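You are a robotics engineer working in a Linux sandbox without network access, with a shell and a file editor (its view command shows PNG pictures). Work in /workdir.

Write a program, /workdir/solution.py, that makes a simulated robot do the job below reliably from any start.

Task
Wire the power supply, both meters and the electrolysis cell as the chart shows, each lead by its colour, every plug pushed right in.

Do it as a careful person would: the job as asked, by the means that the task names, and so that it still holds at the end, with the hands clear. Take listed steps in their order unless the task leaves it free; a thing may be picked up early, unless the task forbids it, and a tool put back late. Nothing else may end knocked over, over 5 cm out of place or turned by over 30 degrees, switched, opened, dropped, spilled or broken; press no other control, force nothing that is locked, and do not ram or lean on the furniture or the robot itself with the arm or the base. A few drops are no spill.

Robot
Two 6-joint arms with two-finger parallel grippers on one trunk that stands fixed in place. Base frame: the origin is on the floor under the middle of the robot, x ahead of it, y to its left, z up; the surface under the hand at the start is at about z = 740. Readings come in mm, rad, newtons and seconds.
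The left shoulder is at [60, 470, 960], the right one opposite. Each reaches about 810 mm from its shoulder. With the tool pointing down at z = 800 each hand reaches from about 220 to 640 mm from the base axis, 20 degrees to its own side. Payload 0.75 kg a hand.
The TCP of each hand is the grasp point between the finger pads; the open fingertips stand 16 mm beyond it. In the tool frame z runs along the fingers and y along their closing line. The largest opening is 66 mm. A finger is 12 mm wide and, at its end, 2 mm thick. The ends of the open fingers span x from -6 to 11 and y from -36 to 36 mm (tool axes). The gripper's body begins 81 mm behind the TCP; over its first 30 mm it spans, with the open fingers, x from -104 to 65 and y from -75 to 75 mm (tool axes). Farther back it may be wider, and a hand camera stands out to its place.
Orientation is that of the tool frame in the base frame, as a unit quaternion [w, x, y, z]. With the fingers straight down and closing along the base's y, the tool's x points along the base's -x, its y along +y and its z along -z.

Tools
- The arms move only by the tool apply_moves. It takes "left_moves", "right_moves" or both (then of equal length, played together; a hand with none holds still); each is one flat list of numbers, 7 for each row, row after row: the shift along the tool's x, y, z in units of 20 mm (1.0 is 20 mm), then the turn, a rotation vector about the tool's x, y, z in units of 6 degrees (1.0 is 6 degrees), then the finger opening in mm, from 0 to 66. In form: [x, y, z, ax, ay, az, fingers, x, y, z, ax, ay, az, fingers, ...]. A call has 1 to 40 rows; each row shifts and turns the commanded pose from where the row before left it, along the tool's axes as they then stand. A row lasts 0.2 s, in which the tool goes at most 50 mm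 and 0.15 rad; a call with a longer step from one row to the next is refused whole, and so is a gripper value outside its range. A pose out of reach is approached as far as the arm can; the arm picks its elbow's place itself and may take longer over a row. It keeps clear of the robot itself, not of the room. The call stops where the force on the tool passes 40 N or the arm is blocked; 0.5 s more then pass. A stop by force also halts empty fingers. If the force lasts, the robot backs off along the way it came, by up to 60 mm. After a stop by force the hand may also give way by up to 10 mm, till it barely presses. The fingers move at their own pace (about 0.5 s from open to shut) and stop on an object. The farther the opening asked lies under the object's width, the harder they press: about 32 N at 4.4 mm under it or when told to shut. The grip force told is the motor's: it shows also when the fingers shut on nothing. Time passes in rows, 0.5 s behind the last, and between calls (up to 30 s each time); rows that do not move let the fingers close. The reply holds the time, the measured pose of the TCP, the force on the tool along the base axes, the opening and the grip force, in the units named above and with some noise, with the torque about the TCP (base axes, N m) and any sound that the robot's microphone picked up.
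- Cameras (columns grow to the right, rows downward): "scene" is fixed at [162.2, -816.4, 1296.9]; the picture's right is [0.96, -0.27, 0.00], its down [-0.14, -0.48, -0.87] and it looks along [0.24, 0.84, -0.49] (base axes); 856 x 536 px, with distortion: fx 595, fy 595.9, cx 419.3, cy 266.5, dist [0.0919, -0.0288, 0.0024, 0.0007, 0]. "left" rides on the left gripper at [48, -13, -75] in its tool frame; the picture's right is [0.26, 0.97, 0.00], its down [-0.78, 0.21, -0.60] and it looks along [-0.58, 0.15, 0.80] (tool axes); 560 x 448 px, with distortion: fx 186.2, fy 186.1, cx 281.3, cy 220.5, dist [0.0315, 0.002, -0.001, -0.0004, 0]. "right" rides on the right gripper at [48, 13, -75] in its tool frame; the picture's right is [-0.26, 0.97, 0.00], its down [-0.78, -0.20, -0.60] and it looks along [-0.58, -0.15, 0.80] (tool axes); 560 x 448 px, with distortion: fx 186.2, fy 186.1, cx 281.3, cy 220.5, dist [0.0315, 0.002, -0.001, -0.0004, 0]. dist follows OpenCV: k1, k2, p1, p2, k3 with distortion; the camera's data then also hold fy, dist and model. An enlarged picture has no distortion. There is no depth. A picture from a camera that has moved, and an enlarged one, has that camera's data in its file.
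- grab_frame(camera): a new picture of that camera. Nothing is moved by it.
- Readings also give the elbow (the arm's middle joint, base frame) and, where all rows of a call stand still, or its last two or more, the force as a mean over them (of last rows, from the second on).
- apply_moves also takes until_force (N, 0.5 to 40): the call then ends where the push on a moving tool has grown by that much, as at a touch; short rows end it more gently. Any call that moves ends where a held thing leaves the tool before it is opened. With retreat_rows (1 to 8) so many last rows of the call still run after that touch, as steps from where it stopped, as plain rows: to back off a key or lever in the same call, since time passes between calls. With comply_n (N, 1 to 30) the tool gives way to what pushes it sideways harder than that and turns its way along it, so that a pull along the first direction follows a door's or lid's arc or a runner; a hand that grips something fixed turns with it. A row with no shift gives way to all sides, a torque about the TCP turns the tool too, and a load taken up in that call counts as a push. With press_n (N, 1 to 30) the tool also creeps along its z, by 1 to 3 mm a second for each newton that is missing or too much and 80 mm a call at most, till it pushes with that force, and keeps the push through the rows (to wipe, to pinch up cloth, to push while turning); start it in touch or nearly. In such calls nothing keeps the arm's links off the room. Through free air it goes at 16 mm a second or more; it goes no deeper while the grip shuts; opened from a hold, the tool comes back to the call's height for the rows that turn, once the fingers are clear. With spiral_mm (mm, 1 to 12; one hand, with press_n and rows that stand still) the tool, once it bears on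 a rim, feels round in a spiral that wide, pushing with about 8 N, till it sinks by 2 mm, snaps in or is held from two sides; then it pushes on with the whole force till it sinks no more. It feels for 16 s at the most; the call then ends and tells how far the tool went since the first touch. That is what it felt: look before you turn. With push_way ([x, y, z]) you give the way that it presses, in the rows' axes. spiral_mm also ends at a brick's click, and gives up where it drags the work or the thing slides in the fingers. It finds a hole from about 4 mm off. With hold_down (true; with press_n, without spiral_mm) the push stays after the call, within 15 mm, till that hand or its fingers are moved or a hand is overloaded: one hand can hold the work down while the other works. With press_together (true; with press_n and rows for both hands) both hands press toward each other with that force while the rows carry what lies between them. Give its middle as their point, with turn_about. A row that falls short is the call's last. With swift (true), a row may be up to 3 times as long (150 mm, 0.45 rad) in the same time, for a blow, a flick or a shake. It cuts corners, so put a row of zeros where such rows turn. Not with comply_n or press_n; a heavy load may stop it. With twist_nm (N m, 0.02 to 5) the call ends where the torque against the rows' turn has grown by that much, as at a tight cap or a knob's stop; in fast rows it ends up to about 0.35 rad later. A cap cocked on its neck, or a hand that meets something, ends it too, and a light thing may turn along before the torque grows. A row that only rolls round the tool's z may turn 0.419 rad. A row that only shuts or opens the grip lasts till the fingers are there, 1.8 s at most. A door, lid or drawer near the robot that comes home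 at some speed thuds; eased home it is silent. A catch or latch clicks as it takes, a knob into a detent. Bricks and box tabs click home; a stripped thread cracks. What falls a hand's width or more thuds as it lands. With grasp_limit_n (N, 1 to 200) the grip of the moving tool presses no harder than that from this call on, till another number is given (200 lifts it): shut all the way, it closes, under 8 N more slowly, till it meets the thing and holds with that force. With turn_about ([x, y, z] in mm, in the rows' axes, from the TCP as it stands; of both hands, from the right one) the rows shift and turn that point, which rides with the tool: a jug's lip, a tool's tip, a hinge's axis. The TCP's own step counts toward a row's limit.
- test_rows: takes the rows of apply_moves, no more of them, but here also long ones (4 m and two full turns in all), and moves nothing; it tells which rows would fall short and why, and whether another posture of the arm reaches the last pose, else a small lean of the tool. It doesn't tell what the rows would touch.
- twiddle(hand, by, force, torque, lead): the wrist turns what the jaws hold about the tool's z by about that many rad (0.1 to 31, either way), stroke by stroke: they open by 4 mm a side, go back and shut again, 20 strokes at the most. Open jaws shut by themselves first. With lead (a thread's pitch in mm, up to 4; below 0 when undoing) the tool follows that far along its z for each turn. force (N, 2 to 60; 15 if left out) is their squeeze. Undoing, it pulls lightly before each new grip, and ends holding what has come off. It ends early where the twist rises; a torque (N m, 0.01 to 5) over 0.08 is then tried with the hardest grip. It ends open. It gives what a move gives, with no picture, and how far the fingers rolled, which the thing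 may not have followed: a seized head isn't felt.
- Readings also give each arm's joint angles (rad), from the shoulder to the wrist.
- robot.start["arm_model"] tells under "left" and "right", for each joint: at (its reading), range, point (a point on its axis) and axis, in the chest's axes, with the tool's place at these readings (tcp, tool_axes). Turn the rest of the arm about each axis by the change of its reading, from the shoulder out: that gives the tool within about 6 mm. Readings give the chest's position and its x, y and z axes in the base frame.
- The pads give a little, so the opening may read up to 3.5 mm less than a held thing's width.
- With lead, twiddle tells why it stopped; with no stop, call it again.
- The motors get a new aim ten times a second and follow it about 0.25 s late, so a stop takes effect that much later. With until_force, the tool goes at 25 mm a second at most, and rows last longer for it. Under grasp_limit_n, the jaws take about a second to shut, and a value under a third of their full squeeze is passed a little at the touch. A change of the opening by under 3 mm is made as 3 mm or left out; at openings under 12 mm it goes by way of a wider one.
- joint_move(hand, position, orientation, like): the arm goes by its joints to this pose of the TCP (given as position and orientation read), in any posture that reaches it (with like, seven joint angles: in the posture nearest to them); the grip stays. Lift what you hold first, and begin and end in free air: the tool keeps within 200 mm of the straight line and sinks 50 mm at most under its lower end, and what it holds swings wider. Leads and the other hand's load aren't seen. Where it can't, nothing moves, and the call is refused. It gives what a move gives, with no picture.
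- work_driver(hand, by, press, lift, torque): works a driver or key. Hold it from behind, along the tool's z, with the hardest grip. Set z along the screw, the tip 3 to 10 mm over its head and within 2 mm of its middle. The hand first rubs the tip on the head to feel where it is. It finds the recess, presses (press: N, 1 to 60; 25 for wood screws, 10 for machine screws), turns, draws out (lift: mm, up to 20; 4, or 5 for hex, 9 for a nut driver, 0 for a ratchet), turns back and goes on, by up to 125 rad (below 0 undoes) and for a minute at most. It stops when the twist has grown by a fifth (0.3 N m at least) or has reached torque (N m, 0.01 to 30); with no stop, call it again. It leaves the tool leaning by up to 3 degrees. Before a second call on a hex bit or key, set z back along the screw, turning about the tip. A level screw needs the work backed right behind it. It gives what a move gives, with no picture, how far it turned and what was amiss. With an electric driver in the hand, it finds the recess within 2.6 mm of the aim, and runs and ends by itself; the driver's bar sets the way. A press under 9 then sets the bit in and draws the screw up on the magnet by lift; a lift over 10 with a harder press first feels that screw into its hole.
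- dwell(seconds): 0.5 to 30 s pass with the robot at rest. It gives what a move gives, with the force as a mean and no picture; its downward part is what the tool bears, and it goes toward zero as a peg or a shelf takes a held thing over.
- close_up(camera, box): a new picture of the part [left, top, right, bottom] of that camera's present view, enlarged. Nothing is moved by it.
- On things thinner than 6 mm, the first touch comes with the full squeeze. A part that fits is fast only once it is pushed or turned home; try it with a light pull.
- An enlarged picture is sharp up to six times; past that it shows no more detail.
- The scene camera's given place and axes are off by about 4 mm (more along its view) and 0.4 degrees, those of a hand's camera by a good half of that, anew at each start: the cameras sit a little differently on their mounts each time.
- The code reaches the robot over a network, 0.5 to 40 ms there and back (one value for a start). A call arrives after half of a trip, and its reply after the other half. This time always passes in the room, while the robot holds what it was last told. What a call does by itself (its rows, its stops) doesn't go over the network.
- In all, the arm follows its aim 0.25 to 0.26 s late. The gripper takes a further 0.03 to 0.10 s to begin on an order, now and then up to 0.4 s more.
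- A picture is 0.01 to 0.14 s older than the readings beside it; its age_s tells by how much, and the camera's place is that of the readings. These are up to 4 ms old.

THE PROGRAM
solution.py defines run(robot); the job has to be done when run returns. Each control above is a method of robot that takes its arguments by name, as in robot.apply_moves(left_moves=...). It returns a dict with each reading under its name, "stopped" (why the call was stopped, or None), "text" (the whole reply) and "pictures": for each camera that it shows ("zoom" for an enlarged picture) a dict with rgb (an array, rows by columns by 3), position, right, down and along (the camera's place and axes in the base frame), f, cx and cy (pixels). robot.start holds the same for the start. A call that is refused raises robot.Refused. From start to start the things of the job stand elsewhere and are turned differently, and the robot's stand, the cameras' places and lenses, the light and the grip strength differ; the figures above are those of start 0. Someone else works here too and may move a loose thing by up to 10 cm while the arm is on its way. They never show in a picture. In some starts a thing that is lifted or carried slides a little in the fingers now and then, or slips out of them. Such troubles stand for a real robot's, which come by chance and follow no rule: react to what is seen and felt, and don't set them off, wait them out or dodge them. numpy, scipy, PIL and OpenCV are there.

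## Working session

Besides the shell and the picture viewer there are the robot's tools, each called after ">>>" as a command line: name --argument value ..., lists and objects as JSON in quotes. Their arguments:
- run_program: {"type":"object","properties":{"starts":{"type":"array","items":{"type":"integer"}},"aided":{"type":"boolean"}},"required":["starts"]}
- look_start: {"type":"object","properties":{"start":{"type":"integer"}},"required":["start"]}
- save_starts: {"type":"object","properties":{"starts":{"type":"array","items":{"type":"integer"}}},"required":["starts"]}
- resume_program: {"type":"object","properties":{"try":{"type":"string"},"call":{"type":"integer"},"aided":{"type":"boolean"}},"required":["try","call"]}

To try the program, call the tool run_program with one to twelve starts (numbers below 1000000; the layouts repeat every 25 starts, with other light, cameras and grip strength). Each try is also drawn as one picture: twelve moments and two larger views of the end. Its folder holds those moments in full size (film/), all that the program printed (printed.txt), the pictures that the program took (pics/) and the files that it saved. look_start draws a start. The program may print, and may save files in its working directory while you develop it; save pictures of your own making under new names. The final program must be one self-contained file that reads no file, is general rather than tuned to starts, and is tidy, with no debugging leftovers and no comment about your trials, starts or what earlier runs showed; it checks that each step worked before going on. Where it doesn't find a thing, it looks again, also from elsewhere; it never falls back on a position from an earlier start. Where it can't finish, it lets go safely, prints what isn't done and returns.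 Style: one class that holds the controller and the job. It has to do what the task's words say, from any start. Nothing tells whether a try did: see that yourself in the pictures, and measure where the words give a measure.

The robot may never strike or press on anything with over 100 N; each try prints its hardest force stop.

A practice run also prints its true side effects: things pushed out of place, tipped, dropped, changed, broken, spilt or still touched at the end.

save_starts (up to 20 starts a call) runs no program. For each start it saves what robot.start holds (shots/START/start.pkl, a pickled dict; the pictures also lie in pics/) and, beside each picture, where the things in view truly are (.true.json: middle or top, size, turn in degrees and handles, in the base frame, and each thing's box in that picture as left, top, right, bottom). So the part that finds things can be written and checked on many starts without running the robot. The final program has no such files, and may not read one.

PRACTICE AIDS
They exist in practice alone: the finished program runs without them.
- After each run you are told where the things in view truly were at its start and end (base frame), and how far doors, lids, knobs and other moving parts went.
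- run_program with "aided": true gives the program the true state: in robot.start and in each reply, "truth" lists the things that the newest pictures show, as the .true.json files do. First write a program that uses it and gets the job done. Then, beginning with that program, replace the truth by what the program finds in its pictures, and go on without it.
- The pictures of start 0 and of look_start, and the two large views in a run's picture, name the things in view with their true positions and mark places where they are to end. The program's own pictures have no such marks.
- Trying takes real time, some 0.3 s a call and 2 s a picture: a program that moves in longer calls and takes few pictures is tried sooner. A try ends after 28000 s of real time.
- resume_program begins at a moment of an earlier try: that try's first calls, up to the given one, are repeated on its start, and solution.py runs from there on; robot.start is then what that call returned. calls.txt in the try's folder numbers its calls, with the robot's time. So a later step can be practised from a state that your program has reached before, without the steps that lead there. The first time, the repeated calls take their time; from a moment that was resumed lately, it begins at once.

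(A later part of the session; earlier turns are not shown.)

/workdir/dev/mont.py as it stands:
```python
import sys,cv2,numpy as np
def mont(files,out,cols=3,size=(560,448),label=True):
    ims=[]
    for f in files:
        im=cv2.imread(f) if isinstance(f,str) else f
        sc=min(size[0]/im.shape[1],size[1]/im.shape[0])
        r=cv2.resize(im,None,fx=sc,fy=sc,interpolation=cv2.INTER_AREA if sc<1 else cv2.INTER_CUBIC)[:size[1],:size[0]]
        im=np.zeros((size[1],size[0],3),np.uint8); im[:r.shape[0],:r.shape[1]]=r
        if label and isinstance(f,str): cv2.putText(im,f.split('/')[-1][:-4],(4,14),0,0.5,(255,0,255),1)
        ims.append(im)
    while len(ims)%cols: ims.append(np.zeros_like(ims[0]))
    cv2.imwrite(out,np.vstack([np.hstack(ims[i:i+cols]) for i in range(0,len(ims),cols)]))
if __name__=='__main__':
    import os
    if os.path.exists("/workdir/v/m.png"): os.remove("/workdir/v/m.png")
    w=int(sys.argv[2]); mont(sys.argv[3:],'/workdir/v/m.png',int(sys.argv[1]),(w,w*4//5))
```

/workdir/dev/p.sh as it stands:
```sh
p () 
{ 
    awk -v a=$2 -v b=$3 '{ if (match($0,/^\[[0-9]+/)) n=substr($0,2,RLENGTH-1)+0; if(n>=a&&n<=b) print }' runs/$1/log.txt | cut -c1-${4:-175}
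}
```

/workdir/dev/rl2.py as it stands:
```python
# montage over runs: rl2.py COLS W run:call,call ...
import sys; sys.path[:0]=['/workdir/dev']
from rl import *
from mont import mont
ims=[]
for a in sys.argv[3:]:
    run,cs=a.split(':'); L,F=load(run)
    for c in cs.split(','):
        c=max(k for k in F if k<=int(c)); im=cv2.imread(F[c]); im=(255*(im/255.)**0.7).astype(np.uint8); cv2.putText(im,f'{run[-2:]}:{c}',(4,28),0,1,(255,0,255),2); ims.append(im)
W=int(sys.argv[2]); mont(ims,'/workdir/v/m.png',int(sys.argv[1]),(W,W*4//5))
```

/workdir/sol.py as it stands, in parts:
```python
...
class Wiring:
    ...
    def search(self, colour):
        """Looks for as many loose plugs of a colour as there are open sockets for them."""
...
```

View /workdir/v/m.png

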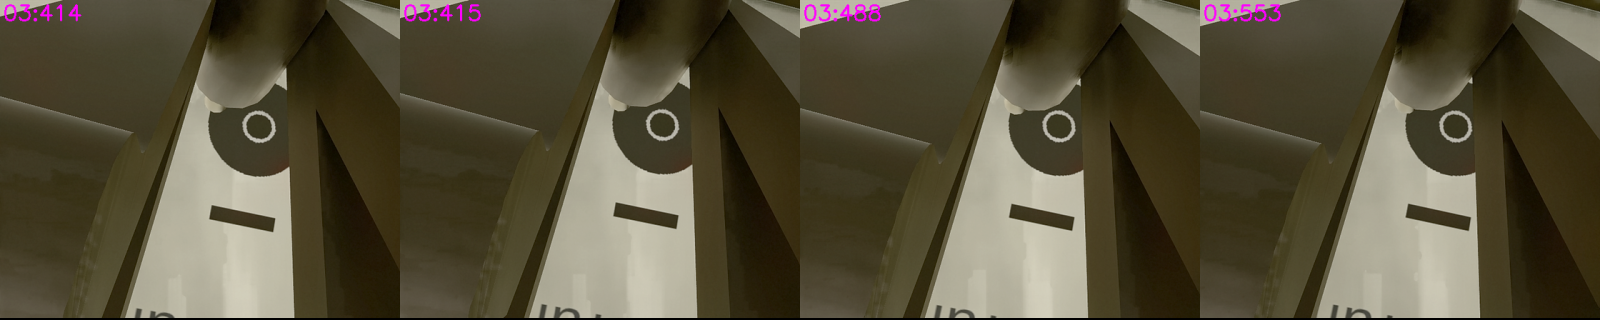

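```bash
cd /workdir && cat > dev/t55.py <<'E'
import sys,re,glob,numpy as np
np.set_printoptions(precision=2,suppress=True,linewidth=200)
R=[]
for f in sorted(sum([glob.glob(f'/workdir/runs/{r}_*/log.txt') for r in sys.argv[1].split(',')],[])):
    L=[l for l in open(f).read().split('\n') if not l.startswith('   ')]
    for i,l in enumerate(L):
        m=re.search(r'\] (take|retake) (\w)',l)
        if m: arm=m[2]; kind=m[1]
        m=re.search(r'sight_held .*? p(\S+) true .*? p(\S+) ',l)
        if m: est,tru=float(m[1]),float(m[2])
        m=re.search(r"\[(\d+) .*push light\('(\w+)', (\d)\) calls (\d+)",l)
        if m:
            s=re.search(r'tip \[(.*?)\] h(\S+) F \[(.*?)\].*?true \[(.*?)\] h(\S+) p(\S+) true',L[i-1]); 
            if s: z0,p0=float(s[1].split()[2]),float(s[6])
        m=re.search(r"\[(\d+) .*push \('(\w+)', (\d)\) calls (\d+) snapped (\w+)",l)
        if not m or kind!='take': continue
        n=int(m[4]); S=[re.search(r'tip \[(.*?)\] h(\S+) F \[(.*?)\].*?true \[(.*?)\] h(\S+) p(\S+) true \[(.*?)\] (\S+)',x) for x in L[i-n:i]]
        S=[s for s in S if s]
        if len(S)<4: continue
        k=max(0,n-4); B=S[:k+1]
        R.append((n,m[5]=='True',tru-est,z0,p0,np.mean([float(x[1].split()[2]) for x in B]),np.mean([float(x[6]) for x in B]),np.mean([float(x[3].split(', ')[2]) for x in B]),np.mean([abs(float(x[5])-float(x[8])) for x in B])))
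R=np.array(R); print(len(R),'cols n snapped pfree z0 p0 z p Fz dyaw'); print(R.mean(0),R.std(0)); print(np.corrcoef(R.T))
for lo,hi in ((-9,-3),(-3,-2),(-2,-1),(-1,0),(0,1),(1,2),(2,9)):
    B=R[(R[:,6]>=lo)&(R[:,6]<hi)]; print(lo,hi,len(B),B.mean(0))
print(R[R[:,1]==0])
E
python3 dev/t55.py 026,029,030
```

```text
314 cols n snapped pfree z0 p0 z p Fz dyaw
[ 7.    0.94 -0.58 -0.37 -0.84 -0.55 -0.64  2.83  1.22] [ 2.61  0.23  0.68  0.69  1.15  0.67  1.13  1.64 10.1 ]
[[ 1.   -0.5  -0.19 -0.16 -0.3  -0.1  -0.38 -0.57 -0.03]
 [-0.5   1.    0.1   0.02  0.25  0.03  0.29  0.24  0.  ]
 [-0.19  0.1   1.    0.04  0.38  0.11  0.39  0.17  0.  ]
 [-0.16  0.02  0.04  1.   -0.26  0.83 -0.19  0.19 -0.03]
 [-0.3   0.25  0.38 -0.26  1.   -0.13  0.85  0.29  0.04]
 [-0.1   0.03  0.11  0.83 -0.13  1.   -0.22  0.14 -0.03]
 [-0.38  0.29  0.39 -0.19  0.85 -0.22  1.    0.42 -0.02]
 [-0.57  0.24  0.17  0.19  0.29  0.14  0.42  1.   -0.03]
 [-0.03  0.    0.   -0.03  0.04 -0.03 -0.02 -0.03  1.  ]]
-9 -3 3 [12.67  0.   -0.77 -0.1  -3.33 -0.74 -3.5   0.14  0.65]
-3 -2 16 [11.19  0.56 -1.12 -0.34 -2.12 -0.44 -2.35  1.61  0.75]
-2 -1 66 [ 8.86  0.94 -0.95 -0.37 -1.92 -0.55 -1.71  1.89  0.69]
-1 0 118 [ 6.25  0.97 -0.57 -0.22 -1.02 -0.37 -0.89  2.88  2.12]
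0 1 68 [ 5.74  0.99 -0.31 -0.41 -0.09 -0.52  0.1   3.3   0.68]
1 2 31 [ 5.61  1.   -0.35 -0.68  0.39 -1.    1.08  3.76  0.53]
2 9 12 [ 7.92  1.    0.13 -0.98  1.75 -1.27  2.18  4.7   0.8 ]
[[11.    0.   -1.5  -0.6  -3.   -1.02 -2.12  0.05  1.  ]
 [11.    0.   -1.   -0.2  -1.   -0.55 -1.    2.06  1.  ]
 [12.    0.   -0.7  -0.9  -2.   -0.66 -2.44  2.72  0.78]
 [13.    0.    1.   -0.3  -2.   -0.08 -2.4   1.66  1.7 ]
 [12.    0.   -1.8   0.4  -4.   -0.57 -3.33  0.38  0.78]
 [11.    0.   -0.6  -0.8  -3.   -1.15 -2.5   0.84  1.38]
 [12.    0.   -1.   -0.8  -2.   -1.2  -1.89  1.18  1.67]
 [16.    0.   -1.1  -1.2  -1.   -0.42 -2.31  0.37  0.46]
 [15.    0.    0.2   0.5  -3.   -0.28 -3.67  0.64  0.67]
 [ 8.    0.   -1.1  -0.1  -1.   -0.06 -1.    4.04  1.  ]
 [11.    0.   -1.9  -0.8  -2.   -1.06 -2.12  0.85  0.5 ]
 [16.    0.   -0.9  -0.8  -2.   -0.72 -1.77  1.22  0.85]
 [12.    0.   -1.2  -0.5  -2.   -1.04 -1.33 -1.07  2.33]
 [11.    0.   -1.6  -0.2  -2.   -0.8  -2.12  1.31  0.25]
 [10.    0.   -0.3  -0.1   1.    0.64  0.14  4.14  1.  ]
 [15.    0.   -0.3   0.1  -2.   -0.58 -0.92  1.25  1.17]
 [14.    0.   -0.8  -0.1  -2.   -0.45 -1.09  0.75  1.45]
 [11.    0.   -0.7  -1.2  -3.   -1.38 -3.5  -0.59  0.5 ]]
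```

```bash
cd /workdir && for r in 030_start207 030_start217 029_start10; do grep -B4 "TROUBLE the fingers didn't\|isn't where it was" runs/$r/log.txt | grep -v "play tip" | cut -c1-160; done
```

```text
[107 151s] plan_relay ('cell', 2) TANGLED right (25, 0, 0, 0) from [ 362.5 -232.1  743.5] h-4.4 p-0.0 to [ 350.  -202.1  746. ] h0.0 p0.0
[109 155s] sight_loose black [ 364.9 -232.7  739.6] h-3.8 p0.1 true [382.0, -250.0, 746.0] h-11 p0 OVERLAIN
[122 172s] set_grip {'grasp_limit_n': 15} pad [ 356.4 -232.2  747.7] F [-1.6, -1.5, 7.8] w 2.9 17.7
[123 173s] set_grip {'grasp_limit_n': 200} pad [ 358.4 -232.3  747.6] F [0.5, 0.6, 4.4] w 2.6 32.3
[123] TROUBLE the fingers didn't close on the plug alone
[318 486s] sight_loose green [360.5  15.4 743.5] h-38.1 p0.2 true [354.0, 12.0, 746.0] h-38 p0 
   STOPPED 327 stopped in row 1 (right hand): the held thing left the tool; the commanded 
[327 498s] set_grip {'grasp_limit_n': 15} pad [351.8  18.  757.7] F [0.4, -1.8, -0.1] w 0.0 9.3
[328 499s] set_grip {'grasp_limit_n': 200} pad [351.8  18.1 757.7] F [-0.2, 0.2, -0.1] w 0.0 9.7
[328] TROUBLE the fingers didn't close on the plug alone
--
   TEXT 662 ["left hand out of reach, approached as far as the arm can: row 1 (row 1: the arm can't take that pose from this posture; short by 0.0 mm and 0.07 r
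[665 969s] sight_sockets [('cel', 0, 0.46), ('cel', 1, 1.0)] moved [0.6 0.2 0. ] hand [-0.4 -0.1 -0.4] now [539.6  64.7  -0.3] true [536.  59.] 0
[667 971s] search green calls 2 [412.1 111.4 746.1] h61.7 p-0.0 true [412.0, 106.0, 746.0] h63 p0
[669 976s] sight_sockets [('cel', 0, 0.75), ('cel', 1, 0.88), ('cel', 2, 0.79)] moved [-0.1  0.  -0.1] hand [0.1 0.  0.1] now [539.5  64.7  -0.4] true [536.  59
[671] TROUBLE the green plug isn't where it was
[136 200s] sight_sockets [('amm', 0, 1.0), ('amm', 1, 1.0)] moved [ 0.2 -0.1 -0.1] hand [-0.5  0.6 -0.2] now [522.4  78.8  -0.6] true [520.  79.] -1
[138 203s] sight_loose red [466.2 269.4 746.5] h52.4 p-0.1 true [460.0, 267.0, 746.0] h52 p0 
[150 218s] set_grip {'grasp_limit_n': 15} pad [459.9 263.1 751.4] F [0.7, 0.2, 8.0] w 0.0 26.2
[151 219s] set_grip {'grasp_limit_n': 200} pad [459.9 263.1 751.4] F [0.1, -0.2, 7.6] w 0.0 26.1
[151] TROUBLE the fingers didn't close on the plug alone
```

```bash
cd /workdir && . dev/p.sh; p 030_start207 100 124 170;  p 030_start217 316 330 230; p 030_start217 660 675 260; cd dev; python3 rl2.py 5 320 030s207:107,109 030s217:318,667,671
```

```text
[101 140s] search black calls 3 [ 385.7 -249.7  746. ] h-12.5 p-0.0 true [382.0, -250.0, 746.0] h-11 p0
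[103 145s] sight_sockets [('cel', 1, 1.0), ('cel', 2, 1.0), ('cel', 3, 1.0)] moved [-0.9 -0.5 -0.1] hand [1.1 0.9 2.9] now [ 539.8 -146.8    0.3] true [ 535. -153.] 0
[107 151s] sight_loose black [ 362.5 -232.1  743.5] h-4.4 p-0.0 true [382.0, -250.0, 746.0] h-11 p0 OVERLAIN
[107 151s] plan_relay ('cell', 2) TANGLED right (25, 0, 0, 0) from [ 362.5 -232.1  743.5] h-4.4 p-0.0 to [ 350.  -202.1  746. ] h0.0 p0.0
[109 155s] sight_loose black [ 364.9 -232.7  739.6] h-3.8 p0.1 true [382.0, -250.0, 746.0] h-11 p0 OVERLAIN
[122 172s] set_grip {'grasp_limit_n': 15} pad [ 356.4 -232.2  747.7] F [-1.6, -1.5, 7.8] w 2.9 17.7
[123 173s] set_grip {'grasp_limit_n': 200} pad [ 358.4 -232.3  747.6] F [0.5, 0.6, 4.4] w 2.6 32.3
[123] TROUBLE the fingers didn't close on the plug alone
[316 483s] sight_sockets [('vol', 0, 1.0), ('vol', 1, 1.0)] moved [-0.  -0.2  0. ] hand [ 0.1  0.6 -0.4] now [ 531.7 -122.5   -6.8] true [ 528.4 -127.7] -7
[318 486s] sight_loose green [360.5  15.4 743.5] h-38.1 p0.2 true [354.0, 12.0, 746.0] h-38 p0 
   STOPPED 327 stopped in row 1 (right hand): the held thing left the tool; the commanded 
[327 498s] set_grip {'grasp_limit_n': 15} pad [351.8  18.  757.7] F [0.4, -1.8, -0.1] w 0.0 9.3
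[328 499s] set_grip {'grasp_limit_n': 200} pad [351.8  18.1 757.7] F [-0.2, 0.2, -0.1] w 0.0 9.7
[328] TROUBLE the fingers didn't close on the plug alone
[665 969s] sight_sockets [('cel', 0, 0.46), ('cel', 1, 1.0)] moved [0.6 0.2 0. ] hand [-0.4 -0.1 -0.4] now [539.6  64.7  -0.3] true [536.  59.] 0
[667 971s] search green calls 2 [412.1 111.4 746.1] h61.7 p-0.0 true [412.0, 106.0, 746.0] h63 p0
[669 976s] sight_sockets [('cel', 0, 0.75), ('cel', 1, 0.88), ('cel', 2, 0.79)] moved [-0.1  0.  -0.1] hand [0.1 0.  0.1] now [539.5  64.7  -0.4] true [536.  59.] 0
[671] TROUBLE the green plug isn't where it was
```

View /workdir/v/m.png

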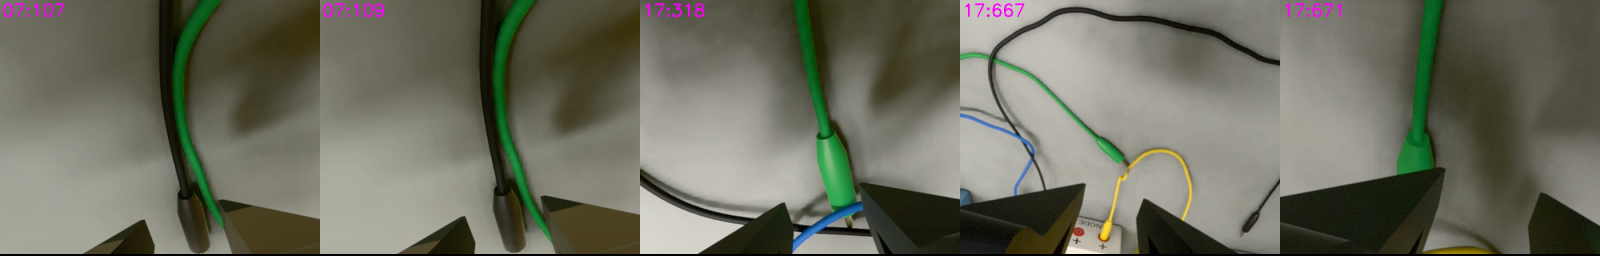

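```bash
cd /workdir && ls && wc -l sol.py && sed -n 1,420p sol.py
```

```text
__pycache__
dev
pics
runs
shots
sol.py
solution.py
start0
v
1519 sol.py
"""Wires the power supply, both meters and the electrolysis cell as the chart shows.

Lengths are in mm, forces in N and angles in rad unless they are named tilt, roll or degrees.
A pose is a pair (position, axes). A plug is a pair (middle, direction of its pin).
"""
from collections import Counter, namedtuple
from functools import lru_cache
from itertools import chain, islice, product
from types import SimpleNamespace as Record

import cv2
import numpy as np
from scipy.ndimage import distance_transform_edt, gaussian_filter1d, maximum_filter

UP = np.array([0.0, 0.0, 1.0])
TABLE = 740.0
WORKSPACE = (250, -570), (620, 580)          # corners of the table's part where plugs can lie

# Devices from left to right. Sockets: (offset to the left of the middle, is red).
# Solids: (from, to behind the face, half width, height).
METER = dict(sockets=((24, True), (-24, False)), solids=((0, 120, 55, 122),))
DEVICES = {
    "supply": Record(sockets=((22, False), (-22, True)), solids=((0, 120, 80, 112),)),
    "ammeter": Record(**METER),
    "cell": Record(sockets=((66, True), (26, True), (-26, False), (-66, False)),
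                   solids=((0, 120, 95, 70), (32, 120, 85, 148))),
    "voltmeter": Record(**METER),
}
# The chart: the two sockets of each lead, the left one first.
CHART = {
    "black": (("supply", 0), ("cell", 2)),
    "green": (("cell", 1), ("voltmeter", 0)),
    "blue": (("cell", 3), ("voltmeter", 1)),
    "yellow": (("ammeter", 1), ("cell", 0)),
    "red": (("supply", 1), ("ammeter", 0)),
}
COLOURS = {socket: colour for colour, sockets in CHART.items() for socket in sockets}
CORD_LENGTHS = {"black": 710, "green": 305, "blue": 305, "yellow": 305, "red": 305}
VIVID = {"green": 0.35, "blue": 0.35, "red": 0.7, "yellow": 1.4}   # more than any light tints things
SOCKET_Z = TABLE + 35
PIVOT = 115.0                                # a pushed device turns about a point so far behind
DISC = 9.5                                   # radius of the coloured disc round a socket

PLUG_RINGS = ((-27, 3.5), (-17, 6), (11, 6))  # the body: (place along the plug, radius)
PLUG_BODY = np.array([list(product(np.arange(-14.0, 9, 2), (-3, 0, 3), [0]))])
PLUG_Z = TABLE + 6
LIES = ((0, 0), (0, -8), (0.23, 0), (0.42, 5))  # how a loose plug may seem to dip and to be raised
TIP, PIN = 27.0, 16.0                        # place of the pin's tip, length of the pin
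HANDLE = -8.0                                # where the fingers take a plug
NEARER = 0.02                                # a held plug is about that much nearer than it looks
SURE = 0.3                                   # quality of a sighting that leaves no doubt
# Where the pin is aimed, try by try: to the arm's own side of the hole and above it. A hand that is
# held up slips inward and down.
AIMS = ((0.3, 1.0), (0.3, 0.8), (0.3, 2.2), (1.6, 1.0), (0.3, -0.3), (-0.9, 1.0))

# The fingers lean ahead by tilt, are turned to the plug by turn and lean sideways by roll degrees,
# and they take it forward mm nearer to its pin than usual.
Grasp = namedtuple("Grasp", "tilt turn roll forward", defaults=(0, 0, 0))
TILTS = (15, 20, 25, 30, 38)

PAD = np.array([2.5, 0.0, 12.5])             # the point between the pads that holds it
HAND_BOXES = (((-125, -65), (-27, 27), (-128, -83)), ((-40, 22), (-77, 77), (-100, -80)),
              ((-22, 22), (-77, 77), (-80, -68)), ((38, 66), (-28, 28), (-92, -68)),
              ((-24, 28), (-32, 32), (-60, -48)), ((-3, 9), (-14, 14), (0, 16)),
              ((-35, 35), (-35, 35), (-210, -128)))
HAND_POINTS = np.array([point for box in HAND_BOXES
                        for point in product(*(np.linspace(*side, 3) for side in box))])
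FINGER_POINTS = np.array(list(product((-2, 7), (-13, 13), np.arange(-50, 17, 6))))
JOINTS = [0, 1, 3, 4, 5, 6]
STIFFNESS = np.array([70, 200, 280, 50, 200, 20]) * 1e3   # N mm per rad
SLACK = np.array([3, 12, 5, 3, 4, 2]) * 1e-3              # how far friction makes a joint trail
SAG = np.array([0, 6, 0, 0, 0, 0]) * 1e-3
# What a hand may be off by: three shifts, six joint angles and the size its camera sees discs in.
HAND_DOUBT = np.r_[4, 4, 4, np.radians([2, 1, 1, 3, 2, 2.5]), 0.01]
HAND_DRIFT = np.r_[1.5, 1.5, 1.5, np.radians([0.3] * 6), 0.003]   # its change over 200 mm
FIRM = 31.0                                  # the hardest push that a plug gets
TOUCH = 9.0                                  # so much more force than before is a firm touch
SHUT, AJAR, NARROW, OPEN, WIDE = 0.0, 4.0, 18.0, 24.0, 66.0


class Trouble(Exception):
    """A step did not work."""


def unit(vector):
    return vector / np.linalg.norm(vector, axis=-1, keepdims=True)


def rotation(vector):
    return cv2.Rodrigues(np.asarray(vector, float))[0]


def turn_of(matrix):
    return cv2.Rodrigues(matrix)[0].ravel()


def level(heading):
    return np.array([np.cos(heading), np.sin(heading), 0.0])


def heading_of(direction):
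    return np.arctan2(direction[1], direction[0])


def axes_along(direction):
    """Rows: the direction, its left and its top."""
    left = unit(np.cross(UP, direction))
    return np.array([direction, left, np.cross(direction, left)])


def hand_axes(tilt, heading=0.0):
    """The fingers point down and lean toward the heading by tilt degrees."""
    return rotation(UP * heading) @ rotation([0, np.pi - np.radians(tilt), 0])


def poses_between(start, end, step, angle):
    turn = turn_of(start[1].T @ end[1])
    count = int(max(np.linalg.norm(end[0] - start[0]) / step, np.linalg.norm(turn) / angle)) + 1
    return [(start[0] + (end[0] - start[0]) * part, start[1] @ rotation(turn * part))
            for part in np.arange(1, count + 1) / count]


def forward(arm, joints):
    """The tool's position, axes and Jacobian at these joint readings."""
    turn, shift, axes, points = np.eye(3), np.zeros(3), [], []
    for axis, point, angle in zip(arm.axes, arm.points, joints - arm.home):
        axes.append(turn @ axis)
        points.append(turn @ point + shift)
        joint = rotation(axis * angle)
        shift, turn = shift + turn @ (point - joint @ point), turn @ joint
    tcp, axes = turn @ arm.tool[0] + shift, np.array(axes)
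    return tcp, turn @ arm.tool[1], np.vstack([np.cross(axes, tcp - np.array(points)).T, axes.T])


def corrected(position, axes, jacobian, error):
    """Where a tool truly is that reads so."""
    return position + error[:3], rotation(jacobian[3:] @ error[3:9]) @ axes


def inverse(arm, pose, joints, error=np.zeros(9)):
    """The joint readings near the given ones that bring the tool to the pose, or None."""
    for _ in range(40):
        state = forward(arm, joints)
        position, axes = corrected(*state, error)
        miss = np.r_[pose[0] - position, turn_of(pose[1] @ axes.T)]
        if np.linalg.norm(miss[:3]) + 200 * np.linalg.norm(miss[3:]) < 0.02:
            return joints
        step = np.linalg.lstsq(state[2], miss, rcond=None)[0]
        joints = joints + step / max(1.0, np.abs(step).max() / 0.3)
    return None


def room(arm, joints):
    """How far the joint nearest to its end still is from it."""
    return np.minimum(joints - arm.limits[:, 0], arm.limits[:, 1] - joints).min()


def project(view, points):
    local = (points - view.position) @ view.axes
    return view.focus * local[..., :2] / np.maximum(local[..., 2:], 1e-3) + view.centre


def sample(image, pixels):
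    pixels = np.clip(pixels, -9, 9999).astype(np.float32)
    return cv2.remap(image, pixels[..., 0], pixels[..., 1], cv2.INTER_LINEAR,
                     borderMode=cv2.BORDER_CONSTANT, borderValue=(np.nan,) * 3)


def likeness(image, colour):
    """How much each pixel has of a lead's colour."""
    red, green, blue = np.moveaxis(image, -1, 0)
    return {"red": lambda: red - np.maximum(green, blue),
            "green": lambda: green - np.maximum(red, blue),
            "blue": lambda: blue - np.maximum(red, green),
            "yellow": lambda: np.minimum(red, green) - blue - np.abs(red - green),
            "black": lambda: -image.mean(-1)}[colour]()


def slopes(profiles):
    return np.nan_to_num(gaussian_filter1d(profiles, 1.5, order=1, axis=1, mode="nearest"))


def peaks(responses, places, favour=1.0):
    """Where each row of responses has its best peak, between the samples, and how high it is."""
    rows = np.arange(len(responses))
    tops = responses * favour * (responses == maximum_filter(responses, (1, 3)))
    best = np.clip(tops.argmax(1), 1, len(places) - 2)
    before, top, after = (responses[rows, best + step] for step in (-1, 0, 1))
    between = 0.5 * (before - after) / np.minimum(before - 2 * top + after, -1e-9)
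    return places[best] + np.clip(between, -1, 1) * (places[1] - places[0]), top


def fit_disc(view, centre, side, radius, share):
    """Fits a circle to the rim of a socket's disc, of which that share has to show."""
    angles = np.arange(72) * np.pi / 36
    spokes = np.outer(np.cos(angles), side) + np.outer(np.sin(angles), UP)
    terms = np.c_[np.ones(72), np.cos(angles), np.sin(angles), np.cos(2 * angles), np.sin(2 * angles)]
    restraint, given = np.diag(np.array([30, 0, 0, 20, 20]) * (1 - share) ** 3 + 0.05), radius
    green = np.ascontiguousarray(view.rgb[..., 1])
    for reach in (0.25, 0.18, 0.12):
        parts = np.linspace(-0.2, 0.2, 31)
        radii = radius * (1 + parts)
        profiles = sample(green, project(view, centre + spokes[:, None] * radii[:, None]))
        rises = slopes(profiles / (profiles.mean(1, keepdims=True) + 10))
        rim, rise = peaks(rises, radii, np.exp(-(parts / reach) ** 2))
        seen = np.clip(rise / (0.3 * np.percentile(rise, 85) + 1e-6), 0, 1) ** 2
        misses = rim - radius
        for scale in (1.0, 0.5, 0.3, 0.15, 0.15):
            weights = seen / (1 + (misses / scale) ** 2)
            change = np.linalg.solve(terms.T * weights @ terms + restraint,
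                                     terms.T * weights @ (rim - radius) + restraint[0] * (given - radius))
            misses = rim - radius - terms @ change
        centre, radius = centre + change[1] * side + change[2] * UP, radius + change[0]
    on_rim = (np.abs(misses) < 0.3) & (seen > 0.5)
    if on_rim.mean() < share:
        return None
    inside = project(view, centre + spokes[on_rim, None] * 0.8 * radius)
    red, green, _ = sample(view.log, inside)[:, 0].T
    return Record(place=view.position + (centre - view.position) * DISC / radius, centre=centre,
                  redness=red - green, share=on_rim.mean(), view=view)


def suits(disc, red):
    """Whether a disc can be a red socket's, or a black one's, which may mirror something red."""
    return np.nanmedian(disc.redness) > 0.4 if red else np.nanpercentile(disc.redness, 25) < 0.55


def find_discs(view, origin, side, span, radii, share):
    """The sockets' discs on an upright plane, within span (sideways, upward) of its origin."""
    step = 0.8
    across, upward = (np.arange(-half - 15, half + 15, step) for half in span)
    points = origin + across[None, :, None] * side + upward[:, None, None] * UP
    plane = sample(np.ascontiguousarray(view.log[..., 1]), project(view, points))

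    def shifted(offset):
        move = np.float32([[1, 0, -offset[0] / step], [0, 1, -offset[1] / step]])
        return cv2.warpAffine(plane, move, plane.shape[::-1], borderValue=np.nan)

    spokes = [level(angle)[:2] for angle in np.arange(16) * np.pi / 8]
    scores = []
    for radius in radii:
        rises = [shifted(1.12 * radius * spoke) - shifted(0.86 * radius * spoke) for spoke in spokes]
        rises = np.sort(np.tanh(np.nan_to_num(rises) / 0.5), 0)[::-1]
        scores.append(rises[int(share * 10):max(10, int(share * 16) + 2)].mean(0))
    score = np.max(scores, 0)
    score[np.abs(upward) > span[1]] = score[:, np.abs(across) > span[0]] = 0
    found = []
    tops = zip(*np.nonzero((score > 0.2) & (score == maximum_filter(score, 9))))
    for top in sorted(tops, key=lambda top: -score[top])[:16]:
        radius = radii[np.argmax([layer[top] for layer in scores])]
        disc = fit_disc(view, points[top], side, radius, share)
        if disc and all(np.linalg.norm(disc.centre - other.centre) > DISC for other in found):
            found.append(disc)
    return found


def name_discs(discs, cell):
    """Tells the devices by their sockets' colours, and the meters by their side of the cell."""
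    groups, named = [], {}
    for disc in sorted(discs, key=lambda disc: -disc.centre[1]):
        if groups and np.linalg.norm(disc.place - groups[-1][-1].place) < 68:
            groups[-1].append(disc)
        else:
            groups.append([disc])
    for name, group in product(("cell", "supply", "ammeter", "voltmeter"), groups):
        offsets, reds = zip(*DEVICES[name].sockets)
        width = np.linalg.norm(group[0].place - group[-1].place) / (offsets[0] - offsets[-1])
        y = np.mean([disc.place[1] for disc in group])
        stands = {"ammeter": 120 < y - cell < 280, "voltmeter": 120 < cell - y < 280,
                  "supply": not y - cell < 200, "cell": True}[name]
        if stands and len(group) == len(reds) and all(map(suits, group, reds)) and 0.7 < width < 1.3:
            named.update({(name, index): disc for index, disc in enumerate(group)})
            cell = y if name == "cell" else cell
    return named


def plug_surface():
    angles = np.arange(32) * np.pi / 16
    return np.vstack([np.c_[np.full(32, place), radius * np.cos(angles), radius * np.sin(angles)]
                      for place, radius in PLUG_RINGS])


PLUG_SURFACE = plug_surface()


def outline(view, plug, count, visible=None):
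    """Points on a plug's outline (in its own axes), and the outward normals in the picture."""
    pixels = project(view, plug[0] + PLUG_SURFACE @ axes_along(plug[1]))
    hull = cv2.convexHull(pixels.astype(np.float32), returnPoints=False)[:, 0]
    hull = np.r_[hull, hull[0]]
    sides = np.diff(pixels[hull], axis=0)
    run = np.r_[0, np.cumsum(np.linalg.norm(sides, axis=1))]
    marks = (np.arange(count) + 0.5) * run[-1] / count
    points = np.array([np.interp(marks, run, column) for column in PLUG_SURFACE[hull].T]).T
    normals = unit(sides[np.searchsorted(run, marks) - 1])[:, ::-1] * [1, -1]
    keep = visible(points) if visible else slice(None)
    return points[keep], normals[keep]


def varied(plug, change):
    """The plug shifted along its own three axes and turned to the left and upward."""
    axes = axes_along(plug[1])
    return plug[0] + change[:3] @ axes, unit(np.r_[1, change[3:]] @ axes)


def plug_pixels(view, plug, points):
    return project(view, plug[0] + points @ axes_along(plug[1]))


def best_start(view, colour, plug, along, across, degrees, visible=None):
    """The pose near the given one at which a plug's outline parts its colour best from the rest."""
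    points, normals = outline(view, plug, 40, visible)
    margin = normals * 1.3 * view.focus[0] / np.linalg.norm(plug[0] - view.position)
    image, trials = likeness(view.log, colour), []
    shifts = np.array(list(product(along, across, [0]))) @ axes_along(plug[1])
    for turn in np.radians(degrees):
        direction = varied(plug, np.array([0, 0, 0, np.tan(turn), 0]))[1]
        pixels = project(view, plug[0] + shifts[:, None] + points @ axes_along(direction))
        steps = np.nan_to_num(sample(image, pixels - margin) - sample(image, pixels + margin))
        scores = np.tanh(steps / 0.6).mean(1)
        trials.append((scores.max(), (plug[0] + shifts[scores.argmax()], direction)))
    return max(trials, key=lambda trial: trial[0])


def fit_plug(view, colour, expected, doubt, start=None, visible=None):
    """Fits a plug's outline. Gives the plug and the share of the outline that lies on edges."""
    axes, plug = axes_along(expected[1]), start or expected
    change = np.r_[axes @ (plug[0] - expected[0]), axes[1:] @ plug[1] / (axes[0] @ plug[1])]
    scale = view.focus[0] / ((plug[0] - view.position) @ view.axes[:, 2])
    for reach, image in ((3.0, view.log), (2.0, view.log), (1.5, view.rgb), (2.0, view.rgb)):
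        points, normals = outline(view, plug, 80, visible)
        pixels = plug_pixels(view, plug, points)
        offsets = np.linspace(-reach, reach, 25)
        profiles = sample(image, pixels[:, None] + normals[:, None] * offsets[:, None] * scale)
        edges, rise = peaks(-slopes(likeness(profiles, colour)), offsets)
        seen = np.clip(rise / (0.3 * np.percentile(rise, 75) + 1e-6), 0, 1) ** 2
        slope = np.array([((plug_pixels(view, varied(expected, change + step), points) - pixels)
                           * normals).sum(1) for step in np.eye(5) * 1e-3]).T / (1e-3 * scale)
        step = np.zeros(5)
        for spread in (1.5, 0.8, 0.4, 0.25, 0.25):
            weights = seen / (1 + ((edges - slope @ step) / spread) ** 2) / 0.4 ** 2
            step = np.linalg.solve(slope.T * weights @ slope + np.diag(doubt ** -2.0),
                                   slope.T * weights @ edges - change / doubt ** 2)
        change = change + step
        plug = varied(expected, change)
    misses, tolerance = edges - slope @ step, 0.25 + 0.6 / scale
    shadow = (colour == "black") & (misses > 0) & (misses < 2)
    return plug, np.mean(np.maximum(np.abs(misses) < tolerance, 0.5 * shadow) * (seen > 0.3))


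def cord_contrast(view, colour, plug):
    """How plainly a cord of the colour leaves the plug's tail."""
    axes, image, best = axes_along(plug[1]), likeness(view.log, colour), 0.0
    run = np.arange(4.0, 30.0, 2.0)
    for bend in np.linspace(-0.7, 0.7, 15):
        points = np.c_[-TIP - run, bend * run * (0.5 + run / 60), -0.1 * run]
        middle, *sides = (sample(image, project(view, plug[0] + (points + [0, aside, 0]) @ axes)[None])
                          for aside in (0, -4.5, 4.5))
        best = max(best, np.tanh(np.nan_to_num(middle - np.maximum(*sides)) / 0.4).mean())
    return best


def colour_of(view, plug):
    """The colour of a plug that lies on the table, judged against the table beside it."""
    beside = np.hstack([PLUG_BODY * [1, 0.7, 1] + [0, aside, 0] for aside in (-16, 16)])
    body, table = (np.nanmedian(sample(view.log, plug_pixels(view, plug, points))[0], 0)
                   for points in (PLUG_BODY, beside))
    hue = max(("red", "yellow", "green", "blue"), key=lambda colour: likeness(body - table, colour))
    if (table - body).min() > 0.45 and (hue == "yellow" or likeness(body - table, hue) < 0.6):
        return "black"
    return hue if likeness(body - table, hue) > 0.35 else None


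def band_means(plane, step, heading, half_length, middles):
    """A picture's means over narrow bands of one heading that pass so far beside each pixel."""
    y, x = np.mgrid[-12:13, -12:13] * step
    along, across = (x * way[0] + y * way[1] for way in axes_along(level(heading))[:2])
    bands = [(np.abs(along) < half_length) & (np.abs(across - middle) < 1.07 * step) for middle in middles]
    return [cv2.filter2D(plane, -1, np.float32(band / band.sum())) for band in bands]


def overlain(view, colour, plug):
    """How plainly another lead's cord runs along a plug, where the fingers would enclose it."""
    step = 1.0
    along, aside = np.meshgrid(np.arange(-40, 35, step), np.arange(-24, 24, step))
    pixels = project(view, plug[0] + np.dstack([along, aside, 0 * along + 8]) @ axes_along(plug[1]))
    between, best = (np.abs(along + 5) < 17) & (np.abs(aside) < 8), 0.0
    for other, heading in product(set(CHART) - {colour}, np.linspace(-0.8, 0.8, 9)):
        plane = np.nan_to_num(sample(likeness(view.log, other), pixels))
        middle, *sides = band_means(plane, step, heading, 9, (0, -5, 5))
        best = max(best, (middle - np.maximum(*sides))[between].max())
    return best


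def snagged(view, colour, plug):
    """Whether another lead's cord lies between the fingers with the plug that they hold."""
    beside = np.array([list(product(np.arange(-8.0, 13), np.arange(-8, 9), [0]))])
    pixels = sample(view.log, plug_pixels(view, plug, beside))
    return any(np.mean(likeness(pixels, other) > vivid) > 0.14
               for other, vivid in VIVID.items() if other != colour)


def uncrossed(view, colour):
    """The view with the other coloured leads painted over by what is next to them."""
    tint = view.log - np.median(view.log[::8, ::8], (0, 1))
    foreign = np.any([(likeness(tint, other) > 0.4) & ((other != "yellow") | (tint[..., 0] > -0.25))
                      for other in set(CHART) - {colour, "black"}], 0)
    foreign = cv2.dilate(foreign.astype(np.uint8), np.ones((5, 5)))
    nearest = tuple(distance_transform_edt(foreign, return_distances=False, return_indices=True))
    return Record(**{**vars(view), "rgb": view.rgb[nearest], "log": view.log[nearest],
                     "painted": np.float32(foreign)})


def find_plugs(view, colour, low, high, hidden, likely=None):
    """The plugs of a colour on the table between two corners, as (quality, plug), best first.

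    In a close view of a plug whose likely direction is known, it may also hang by its cord.
    """
    close, likely = likely is not None, level(0) if likely is None else likely
    lies = LIES[:1 if not close else 2 if colour == "black" else None]
```

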